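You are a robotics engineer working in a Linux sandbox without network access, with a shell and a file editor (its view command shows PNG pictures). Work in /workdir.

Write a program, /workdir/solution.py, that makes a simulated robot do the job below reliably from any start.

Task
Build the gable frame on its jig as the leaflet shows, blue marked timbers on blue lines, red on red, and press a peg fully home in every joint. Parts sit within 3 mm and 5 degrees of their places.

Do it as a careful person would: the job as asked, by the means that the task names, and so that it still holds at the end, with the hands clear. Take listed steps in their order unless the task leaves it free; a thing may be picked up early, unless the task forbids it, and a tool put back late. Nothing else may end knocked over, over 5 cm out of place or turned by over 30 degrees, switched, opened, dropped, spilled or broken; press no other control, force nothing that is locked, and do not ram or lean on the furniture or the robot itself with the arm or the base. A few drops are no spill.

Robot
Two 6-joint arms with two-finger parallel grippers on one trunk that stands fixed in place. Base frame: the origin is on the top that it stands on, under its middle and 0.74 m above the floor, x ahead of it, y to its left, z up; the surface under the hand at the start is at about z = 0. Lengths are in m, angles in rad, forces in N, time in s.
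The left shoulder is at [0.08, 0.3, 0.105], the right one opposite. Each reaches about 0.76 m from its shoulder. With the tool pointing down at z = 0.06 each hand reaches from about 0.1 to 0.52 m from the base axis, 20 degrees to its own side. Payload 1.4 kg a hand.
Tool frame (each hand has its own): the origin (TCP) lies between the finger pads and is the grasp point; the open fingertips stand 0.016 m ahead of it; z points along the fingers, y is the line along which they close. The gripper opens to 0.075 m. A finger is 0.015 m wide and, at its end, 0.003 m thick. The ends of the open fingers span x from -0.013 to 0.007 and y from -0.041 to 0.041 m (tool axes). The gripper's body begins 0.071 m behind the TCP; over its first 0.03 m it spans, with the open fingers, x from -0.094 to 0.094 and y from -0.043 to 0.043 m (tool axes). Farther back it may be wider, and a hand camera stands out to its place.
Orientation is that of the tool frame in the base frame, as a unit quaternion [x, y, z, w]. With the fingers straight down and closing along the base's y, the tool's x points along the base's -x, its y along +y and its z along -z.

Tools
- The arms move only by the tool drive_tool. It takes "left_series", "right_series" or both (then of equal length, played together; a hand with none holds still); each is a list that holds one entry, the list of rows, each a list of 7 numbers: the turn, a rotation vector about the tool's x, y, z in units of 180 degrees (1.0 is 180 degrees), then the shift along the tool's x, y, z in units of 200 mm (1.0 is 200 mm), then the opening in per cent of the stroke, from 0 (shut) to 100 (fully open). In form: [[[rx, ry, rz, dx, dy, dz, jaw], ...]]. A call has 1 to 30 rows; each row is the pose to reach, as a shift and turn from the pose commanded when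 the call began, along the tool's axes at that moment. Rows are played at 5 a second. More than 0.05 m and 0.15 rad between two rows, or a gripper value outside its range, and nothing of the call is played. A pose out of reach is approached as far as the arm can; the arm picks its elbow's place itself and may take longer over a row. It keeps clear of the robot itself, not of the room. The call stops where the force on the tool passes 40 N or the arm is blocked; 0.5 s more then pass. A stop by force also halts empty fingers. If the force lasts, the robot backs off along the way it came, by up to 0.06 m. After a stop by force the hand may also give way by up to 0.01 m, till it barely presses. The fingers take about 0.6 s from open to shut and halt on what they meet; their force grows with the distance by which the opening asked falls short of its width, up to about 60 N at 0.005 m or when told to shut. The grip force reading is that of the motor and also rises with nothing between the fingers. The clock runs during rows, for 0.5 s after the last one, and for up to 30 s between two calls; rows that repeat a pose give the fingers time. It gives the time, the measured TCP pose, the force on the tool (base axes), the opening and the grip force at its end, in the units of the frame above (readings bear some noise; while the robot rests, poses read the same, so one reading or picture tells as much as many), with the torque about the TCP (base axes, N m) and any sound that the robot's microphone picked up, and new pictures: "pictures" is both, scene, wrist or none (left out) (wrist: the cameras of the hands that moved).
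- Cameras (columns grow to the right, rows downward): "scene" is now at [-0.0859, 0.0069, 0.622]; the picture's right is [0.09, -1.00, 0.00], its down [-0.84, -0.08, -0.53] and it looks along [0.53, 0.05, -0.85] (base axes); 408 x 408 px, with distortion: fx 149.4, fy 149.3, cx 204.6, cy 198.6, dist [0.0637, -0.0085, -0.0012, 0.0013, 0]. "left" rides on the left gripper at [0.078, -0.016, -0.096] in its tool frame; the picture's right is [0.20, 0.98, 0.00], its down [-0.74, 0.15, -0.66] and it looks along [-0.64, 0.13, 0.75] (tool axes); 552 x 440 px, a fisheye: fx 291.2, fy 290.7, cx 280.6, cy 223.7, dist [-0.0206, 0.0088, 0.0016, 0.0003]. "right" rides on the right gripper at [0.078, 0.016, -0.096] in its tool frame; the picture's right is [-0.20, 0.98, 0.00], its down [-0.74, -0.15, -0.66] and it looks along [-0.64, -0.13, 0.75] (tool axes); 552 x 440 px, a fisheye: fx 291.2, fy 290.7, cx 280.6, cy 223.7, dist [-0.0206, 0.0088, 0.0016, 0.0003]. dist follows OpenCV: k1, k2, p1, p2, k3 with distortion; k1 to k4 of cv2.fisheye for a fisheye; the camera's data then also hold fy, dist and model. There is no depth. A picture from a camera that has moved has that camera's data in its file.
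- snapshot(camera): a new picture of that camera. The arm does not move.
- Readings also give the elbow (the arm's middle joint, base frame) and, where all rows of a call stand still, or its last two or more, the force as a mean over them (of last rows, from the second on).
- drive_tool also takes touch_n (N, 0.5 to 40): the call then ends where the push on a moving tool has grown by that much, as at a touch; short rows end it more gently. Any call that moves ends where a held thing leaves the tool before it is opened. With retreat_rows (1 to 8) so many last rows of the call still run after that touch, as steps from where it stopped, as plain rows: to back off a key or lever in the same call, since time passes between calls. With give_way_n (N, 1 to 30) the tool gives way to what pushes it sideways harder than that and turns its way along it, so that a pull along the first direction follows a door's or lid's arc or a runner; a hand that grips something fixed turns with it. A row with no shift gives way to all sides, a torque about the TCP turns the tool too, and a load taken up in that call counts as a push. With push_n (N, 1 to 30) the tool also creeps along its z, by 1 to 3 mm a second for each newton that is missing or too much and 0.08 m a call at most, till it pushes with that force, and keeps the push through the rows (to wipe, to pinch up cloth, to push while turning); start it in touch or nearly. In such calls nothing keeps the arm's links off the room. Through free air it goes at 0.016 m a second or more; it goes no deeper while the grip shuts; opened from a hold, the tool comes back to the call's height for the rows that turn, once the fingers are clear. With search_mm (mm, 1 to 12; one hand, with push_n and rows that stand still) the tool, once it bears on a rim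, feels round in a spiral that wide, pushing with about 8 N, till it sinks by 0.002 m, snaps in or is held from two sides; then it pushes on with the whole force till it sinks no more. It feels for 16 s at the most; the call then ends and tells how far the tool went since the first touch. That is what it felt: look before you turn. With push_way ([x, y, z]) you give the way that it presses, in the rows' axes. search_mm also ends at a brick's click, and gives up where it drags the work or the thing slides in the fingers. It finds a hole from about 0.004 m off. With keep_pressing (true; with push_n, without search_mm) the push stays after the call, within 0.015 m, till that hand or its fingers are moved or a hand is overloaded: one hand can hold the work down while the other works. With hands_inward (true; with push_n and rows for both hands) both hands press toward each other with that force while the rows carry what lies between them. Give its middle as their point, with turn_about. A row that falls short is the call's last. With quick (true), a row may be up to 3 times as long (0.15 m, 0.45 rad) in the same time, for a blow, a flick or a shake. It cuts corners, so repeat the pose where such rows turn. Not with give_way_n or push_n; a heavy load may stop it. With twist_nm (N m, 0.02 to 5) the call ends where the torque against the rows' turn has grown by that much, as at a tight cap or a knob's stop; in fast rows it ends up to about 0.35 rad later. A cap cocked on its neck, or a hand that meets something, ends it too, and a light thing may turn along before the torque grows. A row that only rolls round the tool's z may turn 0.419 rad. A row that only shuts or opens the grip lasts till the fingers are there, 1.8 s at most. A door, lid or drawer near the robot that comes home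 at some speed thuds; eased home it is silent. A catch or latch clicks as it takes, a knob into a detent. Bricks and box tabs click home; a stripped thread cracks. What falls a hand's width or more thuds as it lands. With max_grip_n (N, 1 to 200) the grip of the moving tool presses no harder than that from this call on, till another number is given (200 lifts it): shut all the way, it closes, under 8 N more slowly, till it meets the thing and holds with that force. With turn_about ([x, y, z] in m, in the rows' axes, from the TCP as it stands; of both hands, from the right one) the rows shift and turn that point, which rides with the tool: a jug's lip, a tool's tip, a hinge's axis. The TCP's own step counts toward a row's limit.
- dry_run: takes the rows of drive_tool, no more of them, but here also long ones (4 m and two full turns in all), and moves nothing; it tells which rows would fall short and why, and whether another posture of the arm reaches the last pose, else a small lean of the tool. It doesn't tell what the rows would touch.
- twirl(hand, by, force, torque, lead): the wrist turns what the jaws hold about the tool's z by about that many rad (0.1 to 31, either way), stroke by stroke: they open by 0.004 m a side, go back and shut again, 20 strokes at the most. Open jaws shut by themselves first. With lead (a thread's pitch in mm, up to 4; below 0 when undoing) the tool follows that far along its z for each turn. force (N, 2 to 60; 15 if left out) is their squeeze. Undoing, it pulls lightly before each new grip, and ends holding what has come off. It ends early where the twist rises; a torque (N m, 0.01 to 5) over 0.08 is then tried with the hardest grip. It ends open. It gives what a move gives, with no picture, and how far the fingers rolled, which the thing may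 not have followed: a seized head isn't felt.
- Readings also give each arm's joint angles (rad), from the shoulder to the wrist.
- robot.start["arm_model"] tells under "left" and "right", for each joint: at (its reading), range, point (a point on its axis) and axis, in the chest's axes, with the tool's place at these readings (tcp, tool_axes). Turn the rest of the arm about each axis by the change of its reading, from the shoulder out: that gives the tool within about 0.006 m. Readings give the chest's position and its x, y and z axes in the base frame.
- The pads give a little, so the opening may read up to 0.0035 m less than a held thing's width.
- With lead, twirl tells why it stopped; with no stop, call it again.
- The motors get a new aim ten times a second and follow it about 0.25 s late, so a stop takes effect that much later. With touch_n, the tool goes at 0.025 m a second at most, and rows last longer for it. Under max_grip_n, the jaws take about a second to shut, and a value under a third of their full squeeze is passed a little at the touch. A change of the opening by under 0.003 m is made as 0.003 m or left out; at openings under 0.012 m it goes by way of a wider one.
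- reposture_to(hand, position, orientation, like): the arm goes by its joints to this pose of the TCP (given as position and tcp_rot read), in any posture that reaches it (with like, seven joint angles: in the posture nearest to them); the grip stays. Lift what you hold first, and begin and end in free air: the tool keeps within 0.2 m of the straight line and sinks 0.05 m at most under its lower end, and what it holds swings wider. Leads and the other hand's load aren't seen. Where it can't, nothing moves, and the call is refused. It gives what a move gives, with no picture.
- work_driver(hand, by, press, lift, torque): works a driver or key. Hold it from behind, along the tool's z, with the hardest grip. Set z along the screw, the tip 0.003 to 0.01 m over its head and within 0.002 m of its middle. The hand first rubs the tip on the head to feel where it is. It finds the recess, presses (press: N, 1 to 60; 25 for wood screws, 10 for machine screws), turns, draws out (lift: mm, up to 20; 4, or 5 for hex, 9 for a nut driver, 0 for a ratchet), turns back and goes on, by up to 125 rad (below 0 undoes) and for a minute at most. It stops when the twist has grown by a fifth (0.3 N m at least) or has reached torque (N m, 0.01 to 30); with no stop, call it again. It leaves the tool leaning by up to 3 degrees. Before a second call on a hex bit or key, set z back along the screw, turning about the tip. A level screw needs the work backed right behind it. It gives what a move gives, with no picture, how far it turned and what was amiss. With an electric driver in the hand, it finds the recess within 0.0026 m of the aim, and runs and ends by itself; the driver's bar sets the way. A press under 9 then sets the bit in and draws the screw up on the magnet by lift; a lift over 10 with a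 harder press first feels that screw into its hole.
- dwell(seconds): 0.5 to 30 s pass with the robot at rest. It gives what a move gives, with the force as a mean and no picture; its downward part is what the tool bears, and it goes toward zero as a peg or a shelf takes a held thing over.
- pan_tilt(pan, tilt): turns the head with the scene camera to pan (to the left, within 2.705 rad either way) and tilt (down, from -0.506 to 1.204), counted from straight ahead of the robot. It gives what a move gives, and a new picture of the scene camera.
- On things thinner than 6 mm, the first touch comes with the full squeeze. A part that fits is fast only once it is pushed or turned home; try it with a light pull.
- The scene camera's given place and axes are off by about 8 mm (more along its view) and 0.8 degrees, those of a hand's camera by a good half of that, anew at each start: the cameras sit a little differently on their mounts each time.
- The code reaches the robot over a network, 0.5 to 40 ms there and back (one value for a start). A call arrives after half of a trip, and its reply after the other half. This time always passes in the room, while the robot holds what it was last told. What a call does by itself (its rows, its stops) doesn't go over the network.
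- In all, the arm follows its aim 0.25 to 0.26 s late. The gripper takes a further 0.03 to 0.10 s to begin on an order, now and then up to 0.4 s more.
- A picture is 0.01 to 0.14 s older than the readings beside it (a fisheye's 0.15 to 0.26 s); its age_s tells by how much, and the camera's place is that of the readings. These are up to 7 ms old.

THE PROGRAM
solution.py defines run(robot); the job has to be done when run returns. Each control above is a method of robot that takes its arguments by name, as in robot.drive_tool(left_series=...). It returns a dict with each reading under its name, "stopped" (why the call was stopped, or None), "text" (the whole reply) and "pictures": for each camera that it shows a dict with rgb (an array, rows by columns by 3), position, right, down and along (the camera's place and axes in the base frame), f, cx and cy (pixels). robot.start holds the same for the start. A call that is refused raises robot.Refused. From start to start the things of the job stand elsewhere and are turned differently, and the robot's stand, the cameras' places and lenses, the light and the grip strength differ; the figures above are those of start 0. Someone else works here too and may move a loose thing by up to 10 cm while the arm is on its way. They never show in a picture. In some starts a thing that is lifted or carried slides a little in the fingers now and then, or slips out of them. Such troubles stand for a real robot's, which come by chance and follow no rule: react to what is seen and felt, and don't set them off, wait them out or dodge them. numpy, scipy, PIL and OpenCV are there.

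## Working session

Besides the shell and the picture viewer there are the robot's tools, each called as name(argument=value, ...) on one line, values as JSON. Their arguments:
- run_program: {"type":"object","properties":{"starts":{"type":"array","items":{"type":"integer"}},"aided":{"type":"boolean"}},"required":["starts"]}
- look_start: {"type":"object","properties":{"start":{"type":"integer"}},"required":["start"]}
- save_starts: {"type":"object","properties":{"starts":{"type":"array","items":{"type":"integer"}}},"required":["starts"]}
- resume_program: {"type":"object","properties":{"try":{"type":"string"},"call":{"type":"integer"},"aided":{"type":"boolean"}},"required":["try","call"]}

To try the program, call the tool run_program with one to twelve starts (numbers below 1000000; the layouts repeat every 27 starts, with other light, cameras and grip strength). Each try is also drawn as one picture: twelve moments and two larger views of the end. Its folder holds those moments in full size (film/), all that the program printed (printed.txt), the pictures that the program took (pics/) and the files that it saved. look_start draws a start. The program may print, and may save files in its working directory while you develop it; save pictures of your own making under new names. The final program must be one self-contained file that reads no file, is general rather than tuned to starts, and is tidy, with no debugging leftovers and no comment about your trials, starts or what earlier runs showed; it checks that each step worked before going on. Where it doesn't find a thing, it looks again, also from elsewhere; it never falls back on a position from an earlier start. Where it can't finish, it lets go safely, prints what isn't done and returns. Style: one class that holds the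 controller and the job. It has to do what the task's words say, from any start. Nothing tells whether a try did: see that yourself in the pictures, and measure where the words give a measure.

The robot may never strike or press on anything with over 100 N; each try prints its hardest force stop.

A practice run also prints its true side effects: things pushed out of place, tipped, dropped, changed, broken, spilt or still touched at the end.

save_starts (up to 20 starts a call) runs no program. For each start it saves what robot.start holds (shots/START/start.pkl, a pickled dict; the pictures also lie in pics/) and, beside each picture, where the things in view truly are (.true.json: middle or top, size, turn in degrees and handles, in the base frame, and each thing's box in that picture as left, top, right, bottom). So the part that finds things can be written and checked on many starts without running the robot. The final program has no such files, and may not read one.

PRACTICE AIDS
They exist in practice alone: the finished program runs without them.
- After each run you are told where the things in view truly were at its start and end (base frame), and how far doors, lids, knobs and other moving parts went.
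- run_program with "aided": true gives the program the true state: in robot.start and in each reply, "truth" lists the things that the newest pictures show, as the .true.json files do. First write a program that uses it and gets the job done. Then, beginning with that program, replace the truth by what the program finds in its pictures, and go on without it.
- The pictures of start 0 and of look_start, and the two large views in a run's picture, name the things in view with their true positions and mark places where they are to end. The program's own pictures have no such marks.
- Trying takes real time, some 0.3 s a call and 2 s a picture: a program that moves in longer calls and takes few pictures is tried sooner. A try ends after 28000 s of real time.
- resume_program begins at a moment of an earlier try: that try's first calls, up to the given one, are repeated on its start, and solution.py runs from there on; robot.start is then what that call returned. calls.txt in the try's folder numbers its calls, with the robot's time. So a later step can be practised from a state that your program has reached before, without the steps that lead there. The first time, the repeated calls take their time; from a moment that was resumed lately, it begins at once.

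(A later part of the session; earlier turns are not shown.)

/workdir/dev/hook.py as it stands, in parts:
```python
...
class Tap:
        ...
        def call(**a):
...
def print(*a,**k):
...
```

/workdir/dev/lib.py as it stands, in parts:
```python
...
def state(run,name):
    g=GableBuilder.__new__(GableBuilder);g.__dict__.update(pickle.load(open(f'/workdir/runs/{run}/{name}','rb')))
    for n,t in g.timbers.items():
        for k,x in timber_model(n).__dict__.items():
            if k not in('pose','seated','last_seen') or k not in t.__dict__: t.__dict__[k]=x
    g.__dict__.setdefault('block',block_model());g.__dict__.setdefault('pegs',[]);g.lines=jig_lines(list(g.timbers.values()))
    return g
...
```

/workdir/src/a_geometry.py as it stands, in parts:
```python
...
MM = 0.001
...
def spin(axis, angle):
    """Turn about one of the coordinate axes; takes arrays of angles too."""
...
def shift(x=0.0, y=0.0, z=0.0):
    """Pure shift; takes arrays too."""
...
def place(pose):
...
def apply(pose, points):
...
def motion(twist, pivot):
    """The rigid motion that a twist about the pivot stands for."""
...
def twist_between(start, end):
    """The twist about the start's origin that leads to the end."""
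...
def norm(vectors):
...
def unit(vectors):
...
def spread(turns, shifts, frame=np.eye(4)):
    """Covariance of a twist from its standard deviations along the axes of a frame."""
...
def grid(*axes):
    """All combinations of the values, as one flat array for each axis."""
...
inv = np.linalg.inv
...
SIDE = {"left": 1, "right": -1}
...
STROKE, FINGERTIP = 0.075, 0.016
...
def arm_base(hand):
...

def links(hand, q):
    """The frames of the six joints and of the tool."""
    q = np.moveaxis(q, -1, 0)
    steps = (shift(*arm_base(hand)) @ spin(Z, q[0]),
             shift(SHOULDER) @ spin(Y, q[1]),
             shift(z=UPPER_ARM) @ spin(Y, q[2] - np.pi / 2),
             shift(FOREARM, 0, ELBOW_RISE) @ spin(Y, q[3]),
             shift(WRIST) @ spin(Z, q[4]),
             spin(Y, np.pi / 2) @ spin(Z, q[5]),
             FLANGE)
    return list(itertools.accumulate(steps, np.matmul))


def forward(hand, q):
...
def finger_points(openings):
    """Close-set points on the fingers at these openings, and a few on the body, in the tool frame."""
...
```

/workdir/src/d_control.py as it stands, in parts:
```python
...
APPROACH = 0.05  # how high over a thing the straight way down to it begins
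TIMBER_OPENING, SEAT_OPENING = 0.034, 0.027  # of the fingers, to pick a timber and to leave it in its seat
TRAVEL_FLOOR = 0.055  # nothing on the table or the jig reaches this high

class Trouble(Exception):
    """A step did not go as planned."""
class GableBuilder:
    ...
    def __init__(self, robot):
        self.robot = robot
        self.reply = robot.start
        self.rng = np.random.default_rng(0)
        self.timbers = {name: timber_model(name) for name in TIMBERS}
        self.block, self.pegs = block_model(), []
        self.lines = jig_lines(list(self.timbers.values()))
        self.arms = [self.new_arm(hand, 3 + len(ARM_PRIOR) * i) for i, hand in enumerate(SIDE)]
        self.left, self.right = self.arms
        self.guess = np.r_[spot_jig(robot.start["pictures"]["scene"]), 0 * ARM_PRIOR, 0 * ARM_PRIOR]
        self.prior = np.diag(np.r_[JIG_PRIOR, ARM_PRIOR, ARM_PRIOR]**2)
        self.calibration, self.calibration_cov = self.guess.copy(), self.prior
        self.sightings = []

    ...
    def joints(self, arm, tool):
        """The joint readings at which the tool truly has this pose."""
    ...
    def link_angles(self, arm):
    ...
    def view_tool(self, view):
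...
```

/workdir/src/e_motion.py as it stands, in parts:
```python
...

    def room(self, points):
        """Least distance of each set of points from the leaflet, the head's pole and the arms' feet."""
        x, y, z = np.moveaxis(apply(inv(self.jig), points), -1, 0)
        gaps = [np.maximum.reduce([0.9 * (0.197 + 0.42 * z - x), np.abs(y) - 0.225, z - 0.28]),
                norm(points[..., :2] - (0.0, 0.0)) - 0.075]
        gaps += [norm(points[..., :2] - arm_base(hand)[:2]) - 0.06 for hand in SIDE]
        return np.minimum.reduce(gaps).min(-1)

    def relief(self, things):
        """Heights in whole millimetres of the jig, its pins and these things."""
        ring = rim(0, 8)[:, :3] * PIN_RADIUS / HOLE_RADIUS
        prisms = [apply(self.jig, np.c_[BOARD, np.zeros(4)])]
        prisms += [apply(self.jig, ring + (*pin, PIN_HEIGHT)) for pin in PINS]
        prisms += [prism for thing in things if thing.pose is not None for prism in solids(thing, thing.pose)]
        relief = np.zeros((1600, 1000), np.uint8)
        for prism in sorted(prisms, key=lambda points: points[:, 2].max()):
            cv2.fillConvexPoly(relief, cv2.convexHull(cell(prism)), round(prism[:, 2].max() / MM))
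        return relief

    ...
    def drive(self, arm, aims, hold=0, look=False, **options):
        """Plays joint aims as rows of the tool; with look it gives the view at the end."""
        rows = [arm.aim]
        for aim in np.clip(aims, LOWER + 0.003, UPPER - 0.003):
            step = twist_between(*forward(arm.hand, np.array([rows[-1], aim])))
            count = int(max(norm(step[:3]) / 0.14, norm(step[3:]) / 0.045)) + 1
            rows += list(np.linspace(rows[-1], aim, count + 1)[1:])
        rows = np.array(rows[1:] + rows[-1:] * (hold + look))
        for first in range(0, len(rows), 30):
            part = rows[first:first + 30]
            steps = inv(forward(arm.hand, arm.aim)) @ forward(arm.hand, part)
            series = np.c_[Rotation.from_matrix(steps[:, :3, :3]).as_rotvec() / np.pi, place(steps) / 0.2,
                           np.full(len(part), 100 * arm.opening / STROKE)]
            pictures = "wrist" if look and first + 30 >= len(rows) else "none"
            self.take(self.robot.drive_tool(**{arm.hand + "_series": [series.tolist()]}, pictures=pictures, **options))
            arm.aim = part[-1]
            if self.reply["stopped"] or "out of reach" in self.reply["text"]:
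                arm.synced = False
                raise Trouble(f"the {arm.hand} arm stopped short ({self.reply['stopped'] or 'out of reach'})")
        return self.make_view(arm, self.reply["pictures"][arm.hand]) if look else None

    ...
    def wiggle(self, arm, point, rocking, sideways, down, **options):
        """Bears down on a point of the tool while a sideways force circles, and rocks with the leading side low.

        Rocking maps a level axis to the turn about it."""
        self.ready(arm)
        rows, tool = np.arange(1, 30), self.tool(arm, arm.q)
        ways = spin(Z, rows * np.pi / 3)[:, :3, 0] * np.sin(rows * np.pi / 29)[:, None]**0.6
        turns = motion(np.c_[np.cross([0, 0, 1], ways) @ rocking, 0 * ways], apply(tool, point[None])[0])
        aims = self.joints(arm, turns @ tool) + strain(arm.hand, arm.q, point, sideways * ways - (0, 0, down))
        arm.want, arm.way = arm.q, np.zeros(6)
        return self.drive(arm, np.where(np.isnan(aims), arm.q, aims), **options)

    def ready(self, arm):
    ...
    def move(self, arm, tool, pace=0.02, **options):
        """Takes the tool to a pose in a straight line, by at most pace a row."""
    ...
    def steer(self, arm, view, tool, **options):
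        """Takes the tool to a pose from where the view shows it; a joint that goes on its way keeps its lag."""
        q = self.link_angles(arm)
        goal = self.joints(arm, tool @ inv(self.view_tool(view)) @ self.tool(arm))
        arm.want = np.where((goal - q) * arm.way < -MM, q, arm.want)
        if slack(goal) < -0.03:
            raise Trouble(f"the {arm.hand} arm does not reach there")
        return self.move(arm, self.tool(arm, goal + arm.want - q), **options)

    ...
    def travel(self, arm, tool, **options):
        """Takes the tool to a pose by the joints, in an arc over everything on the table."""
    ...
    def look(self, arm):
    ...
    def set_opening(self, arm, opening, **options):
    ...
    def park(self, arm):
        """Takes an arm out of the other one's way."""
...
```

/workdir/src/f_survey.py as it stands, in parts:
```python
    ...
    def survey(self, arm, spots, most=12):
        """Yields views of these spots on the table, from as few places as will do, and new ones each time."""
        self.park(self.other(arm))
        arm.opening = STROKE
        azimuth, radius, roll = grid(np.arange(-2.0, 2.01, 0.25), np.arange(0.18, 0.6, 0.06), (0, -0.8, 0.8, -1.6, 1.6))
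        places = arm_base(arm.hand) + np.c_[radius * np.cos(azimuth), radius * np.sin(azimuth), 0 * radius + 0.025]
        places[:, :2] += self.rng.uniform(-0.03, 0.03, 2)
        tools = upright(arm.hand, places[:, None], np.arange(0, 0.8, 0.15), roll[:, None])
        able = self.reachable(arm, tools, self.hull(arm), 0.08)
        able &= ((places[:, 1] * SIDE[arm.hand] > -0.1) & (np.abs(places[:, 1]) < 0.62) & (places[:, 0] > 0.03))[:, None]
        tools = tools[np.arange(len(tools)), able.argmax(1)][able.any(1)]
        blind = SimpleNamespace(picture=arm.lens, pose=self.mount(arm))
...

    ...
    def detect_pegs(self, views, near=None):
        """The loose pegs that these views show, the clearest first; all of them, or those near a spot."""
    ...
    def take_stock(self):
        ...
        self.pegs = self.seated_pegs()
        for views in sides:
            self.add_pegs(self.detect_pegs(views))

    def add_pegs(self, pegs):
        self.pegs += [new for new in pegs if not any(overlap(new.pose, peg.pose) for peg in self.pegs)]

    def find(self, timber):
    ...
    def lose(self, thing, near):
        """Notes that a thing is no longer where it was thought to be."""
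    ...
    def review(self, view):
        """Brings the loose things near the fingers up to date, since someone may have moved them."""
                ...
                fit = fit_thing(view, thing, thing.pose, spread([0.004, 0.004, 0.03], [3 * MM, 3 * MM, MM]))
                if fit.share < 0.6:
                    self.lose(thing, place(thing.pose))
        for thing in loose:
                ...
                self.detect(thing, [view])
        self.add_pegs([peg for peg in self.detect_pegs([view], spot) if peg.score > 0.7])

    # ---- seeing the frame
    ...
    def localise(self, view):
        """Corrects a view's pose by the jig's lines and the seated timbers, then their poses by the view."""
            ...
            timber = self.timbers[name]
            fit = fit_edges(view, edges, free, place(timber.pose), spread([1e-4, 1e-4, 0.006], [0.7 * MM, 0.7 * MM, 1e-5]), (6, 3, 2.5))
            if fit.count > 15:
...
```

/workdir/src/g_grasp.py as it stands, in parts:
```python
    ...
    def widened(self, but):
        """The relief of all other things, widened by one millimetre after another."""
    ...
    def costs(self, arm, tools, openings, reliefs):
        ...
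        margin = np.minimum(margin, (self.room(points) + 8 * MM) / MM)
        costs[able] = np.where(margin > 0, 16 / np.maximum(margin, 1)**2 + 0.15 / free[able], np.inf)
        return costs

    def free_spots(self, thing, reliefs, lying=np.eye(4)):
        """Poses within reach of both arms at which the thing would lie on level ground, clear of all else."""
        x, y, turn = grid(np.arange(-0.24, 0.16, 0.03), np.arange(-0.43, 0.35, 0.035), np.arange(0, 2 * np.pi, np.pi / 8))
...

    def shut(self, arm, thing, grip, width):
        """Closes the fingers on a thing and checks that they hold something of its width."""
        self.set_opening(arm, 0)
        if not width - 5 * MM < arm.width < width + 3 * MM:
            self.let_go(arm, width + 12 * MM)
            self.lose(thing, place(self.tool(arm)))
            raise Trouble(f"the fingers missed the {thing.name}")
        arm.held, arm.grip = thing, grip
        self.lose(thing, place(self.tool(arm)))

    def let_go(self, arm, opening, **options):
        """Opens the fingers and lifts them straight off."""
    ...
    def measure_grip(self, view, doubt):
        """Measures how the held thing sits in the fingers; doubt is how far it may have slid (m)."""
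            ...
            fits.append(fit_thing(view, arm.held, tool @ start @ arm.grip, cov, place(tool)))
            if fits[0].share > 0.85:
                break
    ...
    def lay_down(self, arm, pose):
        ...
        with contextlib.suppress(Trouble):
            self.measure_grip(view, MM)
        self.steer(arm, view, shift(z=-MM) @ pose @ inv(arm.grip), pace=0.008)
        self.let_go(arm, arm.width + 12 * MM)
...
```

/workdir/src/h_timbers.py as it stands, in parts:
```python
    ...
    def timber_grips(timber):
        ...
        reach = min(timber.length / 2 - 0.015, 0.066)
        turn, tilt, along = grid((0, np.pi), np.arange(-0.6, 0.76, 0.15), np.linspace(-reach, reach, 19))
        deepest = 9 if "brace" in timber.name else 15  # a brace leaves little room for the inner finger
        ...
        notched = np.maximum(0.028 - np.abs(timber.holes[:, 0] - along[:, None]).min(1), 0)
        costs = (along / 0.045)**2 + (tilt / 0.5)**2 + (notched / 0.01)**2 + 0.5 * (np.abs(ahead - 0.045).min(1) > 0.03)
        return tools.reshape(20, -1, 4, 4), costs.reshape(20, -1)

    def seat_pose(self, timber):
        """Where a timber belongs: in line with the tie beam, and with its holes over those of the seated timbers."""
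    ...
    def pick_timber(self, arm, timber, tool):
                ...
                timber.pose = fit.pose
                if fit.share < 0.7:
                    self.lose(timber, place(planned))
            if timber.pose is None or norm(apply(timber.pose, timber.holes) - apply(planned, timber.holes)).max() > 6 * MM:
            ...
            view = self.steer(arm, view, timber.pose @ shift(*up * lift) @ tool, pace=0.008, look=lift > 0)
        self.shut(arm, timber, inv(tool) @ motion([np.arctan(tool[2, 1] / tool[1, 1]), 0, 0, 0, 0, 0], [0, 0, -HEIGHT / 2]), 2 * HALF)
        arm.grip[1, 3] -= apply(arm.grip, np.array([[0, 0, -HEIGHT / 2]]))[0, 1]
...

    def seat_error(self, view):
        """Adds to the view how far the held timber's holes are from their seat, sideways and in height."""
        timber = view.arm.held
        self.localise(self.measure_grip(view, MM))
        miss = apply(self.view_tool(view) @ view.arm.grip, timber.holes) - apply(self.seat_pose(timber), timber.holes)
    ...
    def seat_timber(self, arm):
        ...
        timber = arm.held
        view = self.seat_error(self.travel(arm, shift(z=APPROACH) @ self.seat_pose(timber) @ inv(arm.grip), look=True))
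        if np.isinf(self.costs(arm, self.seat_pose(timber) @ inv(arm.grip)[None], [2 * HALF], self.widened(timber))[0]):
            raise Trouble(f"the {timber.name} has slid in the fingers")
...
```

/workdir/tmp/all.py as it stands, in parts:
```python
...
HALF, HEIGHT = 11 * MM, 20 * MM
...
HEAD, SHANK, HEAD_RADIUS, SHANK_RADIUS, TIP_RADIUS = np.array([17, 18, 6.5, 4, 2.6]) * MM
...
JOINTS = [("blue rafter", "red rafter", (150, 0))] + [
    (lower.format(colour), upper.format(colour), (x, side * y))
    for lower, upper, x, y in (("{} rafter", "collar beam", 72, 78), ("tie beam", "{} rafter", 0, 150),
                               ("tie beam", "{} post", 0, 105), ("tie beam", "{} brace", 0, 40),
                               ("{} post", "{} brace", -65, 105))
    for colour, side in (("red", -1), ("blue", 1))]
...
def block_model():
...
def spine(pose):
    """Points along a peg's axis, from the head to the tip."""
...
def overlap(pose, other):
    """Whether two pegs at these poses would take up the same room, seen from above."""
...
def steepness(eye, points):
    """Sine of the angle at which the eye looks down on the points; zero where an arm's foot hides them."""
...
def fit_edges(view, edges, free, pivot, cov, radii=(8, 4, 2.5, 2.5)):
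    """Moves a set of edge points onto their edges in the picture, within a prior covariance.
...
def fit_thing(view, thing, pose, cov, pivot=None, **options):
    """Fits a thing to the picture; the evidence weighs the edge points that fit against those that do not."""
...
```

```bash
cd /workdir
python3 - <<'E'
p='src/e_motion.py';s=open(p).read()
a=s.index("    def room(");b=s.index("    def relief(")
s=s[:a]+'''    def room(self, points):
        """Least distance of each set of points from the leaflet and the robot's body."""
        x, y, z = np.moveaxis(apply(inv(self.jig), points), -1, 0)
        leaflet = np.maximum.reduce([0.9 * (0.197 + 0.42 * z - x), np.abs(y) - 0.225, z - 0.28])
        return np.minimum(leaflet.min(-1), body_gap(points))

'''+s[b:]
s=s.replace('''            if self.reply["stopped"] or "out of reach" in self.reply["text"]:
                arm.synced = False
                raise Trouble(f"the {arm.hand} arm stopped short ({self.reply['stopped'] or 'out of reach'})")
''','''            arm.synced = not self.reply["stopped"] and "out of reach" not in self.reply["text"]
            missing = norm(place(forward(arm.hand, arm.q)) - place(forward(arm.hand, arm.want)))
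            if self.reply["stopped"] or not arm.synced and missing > 0.012:
                raise Trouble(f"the {arm.hand} arm stopped short ({self.reply['stopped'] or 'out of reach'})")
''')
s=s.replace('''        q = self.link_angles(arm)
        goal = self.joints(arm, tool @ inv(self.view_tool(view)) @ self.tool(arm))
''','''        self.ready(arm)
        q = self.link_angles(arm)
        goal = self.joints(arm, tool @ inv(self.view_tool(view)) @ self.tool(arm))
''')
open(p,'w').write(s)
p='src/a_geometry.py';s=open(p).read()
s=s.replace('''def links(hand, q):''','''def body_gap(points):
    """Least distance of each set of points from the head's pole and the arms' feet."""
    feet = [norm(points[..., :2] - arm_base(hand)[:2]) - 0.06 for hand in SIDE]
    return np.minimum.reduce([norm(points[..., :2]) - 0.075, *feet]).min(-1)


def links(hand, q):''')
open(p,'w').write(s)
p='src/g_grasp.py';s=open(p).read()
s=s.replace('''        costs[able] = np.where(margin > 0, 16 / np.maximum(margin, 1)**2 + 0.15 / free[able], np.inf)
''','''        costs[able] = np.where(margin > 0, 16 / np.maximum(margin, 1)**2 + 0.15 / free[able], np.inf)
        costs[able] += (np.maximum(0.045 - body_gap(points), 0) / 0.01)**2
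        for failed in self.failed_grips:
            costs += 6 * (norm(tools[..., :3, 3] - place(failed)) < 0.02) * (norm(tools[..., :3, :3] - failed[:3, :3]).max(-1) < 0.35)
''')
s=s.replace("if fits[0].share > 0.85:","if fits[0].share > 0.76:").replace("if fit.share < 0.6:\n            raise Trouble(f\"the {arm.held.name} is not","if fit.share < 0.5:\n            raise Trouble(f\"the {arm.held.name} is not")
s=s.replace("""        arm.held, arm.grip = thing, grip
        self.lose(thing, place(self.tool(arm)))
""","""        arm.held, arm.grip = thing, grip
        self.lose(thing, place(self.tool(arm)))
""")
s=s.replace("            self.measure_grip(view, MM)\n        self.steer","            self.measure_grip(view, 2 * MM)\n        self.steer")
s=s.replace('''    def shut(self, arm, thing, grip, width):
        """Closes the fingers on a thing and checks that they hold something of its width."""
        self.set_opening(arm, 0)
        if not width - 5 * MM < arm.width < width + 3 * MM:
            self.let_go(arm, width + 12 * MM)''','''    def reach_for(self, arm, tool, up=(0, 0, 1)):
        """Takes the open hand to a view from over a grip, which counts as failed until something is taken up with it."""
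        self.park(self.other(arm))
        self.failed_grips.append(tool)
        arm.opening = 0.06
        return self.travel(arm, shift(*np.multiply(up, APPROACH)) @ tool, look=True)

    def take_up(self, arm, thing, grip, width, **options):
        """Closes the fingers on a thing and lifts it."""
        self.shut(arm, thing, grip, width)
        self.failed_grips.pop()
        return self.move(arm, shift(z=APPROACH) @ self.tool(arm, arm.want), pace=0.01, **options)

    def shut(self, arm, thing, grip, width):
        """Closes the fingers on a thing and checks that they hold something of its width."""
        self.set_opening(arm, 0)
        if not max(width - 5 * MM, 4 * MM) < arm.width < max(width, 2 * HEAD_RADIUS) + 3 * MM:
            self.let_go(arm, arm.width + 12 * MM)''')
open(p,'w').write(s)
p='src/d_control.py';s=open(p).read()
s=s.replace("self.block, self.pegs = block_model(), []","self.block, self.pegs, self.failed_grips = block_model(), [], []")
open(p,'w').write(s)

p='src/h_timbers.py';s=open(p).read()
s=s.replace("np.arange(-0.6, 0.76, 0.15)","np.linspace(-0.6, 0.6, 9)").replace("tools.reshape(20, -1, 4, 4), costs.reshape(20, -1)","tools.reshape(18, -1, 4, 4), costs.reshape(18, -1)")
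s=s.replace("(tilt / 0.5)**2 + (notched","(tilt / 0.5)**2 + 2 * (tilt > 0.5) + (notched")
s=s.replace('''        self.park(self.other(arm))
        arm.opening, planned = 0.06, timber.pose
        up = unit(np.cross(tool[:3, 1], np.cross([0, 0, 1], tool[:3, 1])))
        view = self.travel(arm, planned @ shift(*up * APPROACH) @ tool, look=True)
''','''        planned, up = timber.pose, unit(np.cross(tool[:3, 1], np.cross([0, 0, 1], tool[:3, 1])))
        view = self.reach_for(arm, planned @ tool, planned[:3, :3] @ up)
''')
s=s.replace("if fit.share < 0.7:\n                    self.lose(timber","if fit.share < 0.55:\n                    self.lose(timber")
a=s.index("        self.shut(arm, timber, inv(tool)");b=s.index("    def seat_error(")
s=s[:a]+'''        grip = inv(tool) @ motion([np.arctan(tool[2, 1] / tool[1, 1]), 0, 0, 0, 0, 0], [0, 0, -HEIGHT / 2])
        self.take_up(arm, timber, shift(y=-(grip @ [0, 0, -HEIGHT / 2, 1])[1]) @ grip, 2 * HALF)

'''+s[b:]
s=s.replace("def seat_error(self, view):","def seat_error(self, view, doubt=MM):").replace("self.localise(self.measure_grip(view, MM))","self.localise(self.measure_grip(view, doubt))")
s=s.replace("""        view = self.seat_error(self.travel(arm, shift(z=APPROACH) @ self.seat_pose(timber) @ inv(arm.grip), look=True))
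""","""        view = self.travel(arm, shift(z=APPROACH) @ self.seat_pose(timber) @ inv(arm.grip), look=True)
        self.seat_error(view, 3 * MM)
""")
open(p,'w').write(s)

p='src/f_survey.py';s=open(p).read()
s=s.replace('''        for views in sides:
            self.add_pegs(self.detect_pegs(views))

    def add_pegs(self, pegs):
        self.pegs += [new for new in pegs if not any(overlap(new.pose, peg.pose) for peg in self.pegs)]
''','''        self.add_pegs(self.detect_pegs(sides[0]) + self.detect_pegs(sides[1]))

    def add_pegs(self, pegs):
        """Notes the clearest of these pegs that are new, as long as any are missing."""
        for new in sorted(pegs, key=lambda peg: -peg.score):
            if len(self.pegs) < len(JOINTS) and not any(overlap(new.pose, peg.pose) for peg in self.pegs):
                self.pegs.append(new)
''')
s=s.replace('''        self.add_pegs([peg for peg in self.detect_pegs([view], spot) if peg.score > 0.7])
''','')
s=s.replace("if fit.share < 0.6:\n                    self.lose(thing","if fit.share < 0.5:\n                    self.lose(thing")
s=s.replace('''            fit = fit_edges(view, edges, free, place(timber.pose), spread''','''            edges = edges[steepness(place(view.pose), edges[:, :3]) > 0.6]
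            fit = fit_edges(view, edges, free, place(timber.pose), spread''')
open(p,'w').write(s)
E
cat > src/i_pegs.py <<'E'

    # ---- taking up pegs

    @staticmethod
    def peg_grips(width):
        """Tool poses in a lying peg's frame for its shank, its head or its ends, and what speaks against each."""
        ends, shank = width == HEAD + SHANK, width == 2 * SHANK_RADIUS
        turn, tilt, lean, clear, other = grid((0, np.pi), np.linspace(-0.6, 0.6, 9), (0, -0.2, 0.2, -0.4, 0.4),
                                              (0.5 * MM, 3 * MM), [0] if shank else (0, -1, 1))
        tools = (spin(Y, np.pi / 2) @ spin(Z, turn + (np.pi / 2 if ends else 0.3 * other)) @ spin(X, lean)
                 @ spin(Y, tilt) @ shift(MM + 3 * MM * other * ends, 0, -FINGERTIP))
        points = apply(tools, finger_points([width + PEG_ROOM]))
        depth = HEAD_RADIUS - clear - points[..., 0].max(1)
        beside = np.where(points[..., 0] + depth[:, None] > -HEAD_RADIUS - MM, points[..., 2], 1).min(1)
        along = 2.5 * MM - beside if shank else (SHANK * ends - HEAD) / 2
        costs = ((6 * MM - depth) / (3 * MM))**2 + other**2 + 2 * ends
        overhanging = shank & (np.cos(turn) * tilt < np.where(turn, -0.2, -0.5))  # in the other hand's way
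        keep = (depth > -3 * MM) & ~overhanging
        return (shift(depth, 0, along) @ tools)[keep], costs[keep]

    def plan_peg(self, peg):
        """The cost, the arm, the tool pose in the peg's frame and the width of the best grip on a lying peg."""
        reliefs, plans = self.widened(peg), []
        for width in (2 * SHANK_RADIUS, 2 * HEAD_RADIUS, HEAD + SHANK):
            tools, costs = self.peg_grips(width)
            for arm in (self.right, self.left):
                total = self.costs(arm, peg.pose @ tools, [width, width + PEG_ROOM], reliefs) + costs
                total += 0 if arm is self.right and width == 2 * SHANK_RADIUS else 5
                plans.append((total.min(), arm, tools[total.argmin()], width))
        return min(plans, key=lambda plan: plan[0])

    def pick_peg(self, arm, peg, tool, width):
        """Takes up a peg with the tool at this pose in the peg's frame."""
        planned = peg.pose
        view = self.reach_for(arm, planned @ tool)
        self.review(view)
        self.lose(peg, place(planned))
        self.add_pegs([new for new in self.detect_pegs([view], place(planned)) if new.score > 0.62])
        same = [new for new in self.pegs if not new.seated and norm(spine(new.pose) - spine(planned)).max() < 7 * MM]
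        if not same:
            raise Trouble("a peg has moved")
        peg, arm.opening = same[0], width + PEG_ROOM
        print('   seen', peg.score, (spine(peg.pose) - spine(planned))[[0, -1]] * 1e3)
        view = self.steer(arm, view, shift(z=0.018) @ peg.pose @ tool, pace=0.008, look=True)
        fit = fit_thing(view, peg, peg.pose, spread([0.003, 0.003, 0.05], [MM, MM, 0.1 * MM]), radii=(5, 3, 2.5))
        print('   fit', fit.share, fit.count, (spine(fit.pose) - spine(peg.pose))[[0, -1]] * 1e3)
        peg.pose = fit.pose
        self.steer(arm, view, shift(z=-1.5 * MM) @ peg.pose @ tool, pace=0.005)
        return self.take_up(arm, peg, inv(tool), width, look=True)

    @staticmethod
    def head_grip(tilt):
        """A peg's pose in the tool frame when the fingers hold its head from behind, with the tip tilted toward the camera."""
        return shift(-1.5 * MM, 0, FINGERTIP) @ spin(Y, tilt) @ shift(z=4 * MM + 7 * MM * np.abs(np.sin(tilt)))

    def hand_over(self, tilt):
        """The right hand holds out a peg by its shank, and the left one takes it by the head."""
        left, right, peg, grip = self.left, self.right, self.right.held, self.head_grip(tilt)
        across = unit(np.cross(right.grip[:3, 2], [0, 0, 1]))
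        right.grip[:3, :2] = np.c_[np.cross(across, right.grip[:3, 2]), across]
        meeting = forward("right", HANDOVER) @ shift(7 * MM, 0, 10 * MM) @ spin(Y, -np.pi / 2)
        self.travel(right, meeting @ inv(right.grip))
        left.opening = 0.05
        view = self.travel(left, meeting @ spin(Z, np.pi / 2) @ inv(grip) @ shift(z=-APPROACH), look=True)
        pose, left.opening = self.tool(right) @ right.grip, 0.027
        for back in (0.02, 0):
            fit = fit_thing(view, peg, pose, spread([0.02] * 3, [2 * MM] * 3), radii=(10, 5, 3, 2.5))
            print('   meet', fit.share, fit.count, twist_between(pose, fit.pose) * 1e3)
            view = self.steer(left, view, pose @ spin(Z, np.pi / 2) @ inv(grip) @ shift(z=-back), pace=0.008, look=True)
        self.look(right)
        self.shut(left, peg, grip, 2 * HEAD_RADIUS)
        self.set_opening(right, 0.03)
        right.held = None
        self.move(left, self.tool(left, left.want) @ shift(z=-APPROACH), pace=0.012, look=True)
        self.park(right)
E
python3 - <<'E'
p='/workdir/src/d_control.py';s=open(p).read()
s=s.replace("TRAVEL_FLOOR =","PEG_ROOM = 0.012  # how much wider than a peg the fingers open to pick it\nHANDOVER = np.array([0.55, 0.22, 2.02, 0.98, 0.81, 1.51])  # the right arm's joints as it holds out a peg\nTRAVEL_FLOOR =")
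open(p,'w').write(s)
E
sed -i "s/g.__dict__.setdefault('block',block_model());/g.__dict__.setdefault('block',block_model());g.__dict__.setdefault('failed_grips',[]);/" dev/lib.py
cat > tmp/t31.py <<'E'
exec(open('/workdir/dev/lib.py').read())
for run in sys.argv[1:]:
    g=state(run,'survey.pkl');g.pegs=[p for p in g.pegs if p.score>.55][:11];t0=time.time()
    for t in g.timbers.values(): t.pose=g.seat_pose(t);t.seated=True
    out=[]
    while g.pegs:
        pl=[(g.plan_peg(p),p) for p in g.pegs if abs(p.pose[2,2])<.9]
        if not pl: out.append(f'{len(g.pegs)} standing');break
        pl.sort(key=lambda x:x[0][0])
        for (c,arm,tool,w),p in pl:
            if c<4 or p is pl[0][1]:
                out.append(f"{c:.0f}{'+' if tool[2,0]<0 else '-'}" if w<.01 and arm is g.right and c<4 else f"[{c:.0f} {arm.hand[0]} w{w*1e3:.0f} {(place(p.pose)*1e3).round().astype(int)}]");g.pegs=[x for x in g.pegs if x is not p]
    print(run,' '.join(out),f'{time.time()-t0:.0f}s')
E
python3 tmp/t31.py 008_start{0,2,3,4,5,6,7,8,11,12,13}
```

```text
008_start0 1- 1+ 1- 1+ 1+ 1+ 1+ 1+ 2- [8 r w35 [ 411 -251    7]] [12 r w13 [ 621 -195    7]] 3s
008_start2 1+ 1- 1+ 1+ 1+ 1- 1+ 2+ 4+ [16 l w13 [ 81 -67   7]] 3s
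008_start3 1+ 1- 1+ 1- 1- 1- 1- 2- [7 r w13 [ 443 -291    7]] [15 r w13 [ 141 -346    7]] [inf r w8 [526 -58   7]] 3s
008_start4 1- 1- 1+ 1- 2+ [6 r w8 [ 179 -280    7]] [7 r w8 [ 136 -176    7]] [10 r w13 [ 117 -383    7]] [12 r w13 [ 159 -326    7]] [13 r w13 [ 539 -134    7]] [15 r w8 [ 127 -247    7]] 7s
008_start5 1- 1- 1- 1+ 1+ 1+ 2- [5 r w8 [ 436 -197    7]] [7 r w8 [ 629 -286    7]] [9 r w8 [114 -50   7]] [13 r w8 [ 148 -307    7]] 5s
008_start6 0+ 1+ 1- 1- 1+ 1+ 1- 2- 3- [8 r w13 [ 320 -140    7]] [13 l w13 [ 151 -281    7]] 3s
008_start7 1- 1- 1+ 2- 2+ 3+ 3+ [7 r w13 [ 225 -292    7]] [7 r w13 [ 571 -142    7]] [14 r w35 [ 269 -131    7]] [inf r w8 [ 310 -263    7]] 4s
008_start8 1+ 1+ 1+ 2- 2+ 3+ 3+ 4- [6 r w8 [ 121 -190    7]] [11 r w13 [ 414 -128    7]] [12 r w13 [ 161 -284    7]] 3s
008_start11 1+ 1+ 1- 1+ 2+ 3- [5 r w8 [ 168 -258    7]] [6 r w8 [ 551 -196    7]] [7 r w8 [ 163 -351    7]] [inf r w8 [ 668 -247    7]] 1 standing 4s
008_start12 1- 1+ 1- 1+ 1+ 1+ 1+ 1+ 2- 3+ [8 r w8 [ 148 -251    7]] 3s
008_start13 1+ 1+ 1+ 1+ 1- 1+ 2- 2+ [10 r w8 [ 160 -327    7]] [14 r w13 [ 355 -131    7]] [18 r w13 [ 551 -134    7]] 3s
```

```bash
cd /workdir; ls; wc -l src/*.py dev/*.py; cat dev/build.sh
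```

```text
dev
pics
runs
shots
solution.py
src
start0
tmp
   230 src/a_geometry.py
   170 src/b_parts.py
   325 src/c_vision.py
   150 src/d_control.py
   200 src/e_motion.py
   174 src/f_survey.py
   133 src/g_grasp.py
   156 src/h_timbers.py
    75 src/i_pegs.py
    33 dev/base0.py
    83 dev/base1.py
    36 dev/cal1.py
    44 dev/cal2.py
    35 dev/cam.py
    15 dev/e1.py
    27 dev/e2.py
    25 dev/e3.py
    25 dev/e4.py
    25 dev/fake.py
    10 dev/fit5.py
    50 dev/hook.py
    92 dev/jigfit.py
    22 dev/kin.py
    55 dev/lib.py
    10 dev/mont.py
     7 dev/truth.py
     9 dev/x1.py
    27 dev/x2.py
    10 dev/x3.py
    38 dev/x4.py
    21 dev/x5.py
  2312 total
#!/bin/bash
# build.sh [experiment file]: without an argument, the clean solution
cd /workdir; if [ -z "$1" ]; then cat src/*.py > solution.py; else cat src/*.py dev/hook.py $1 > solution.py; fi
python3 -c "import ast;ast.parse(open('solution.py').read())" && wc -l solution.py
```

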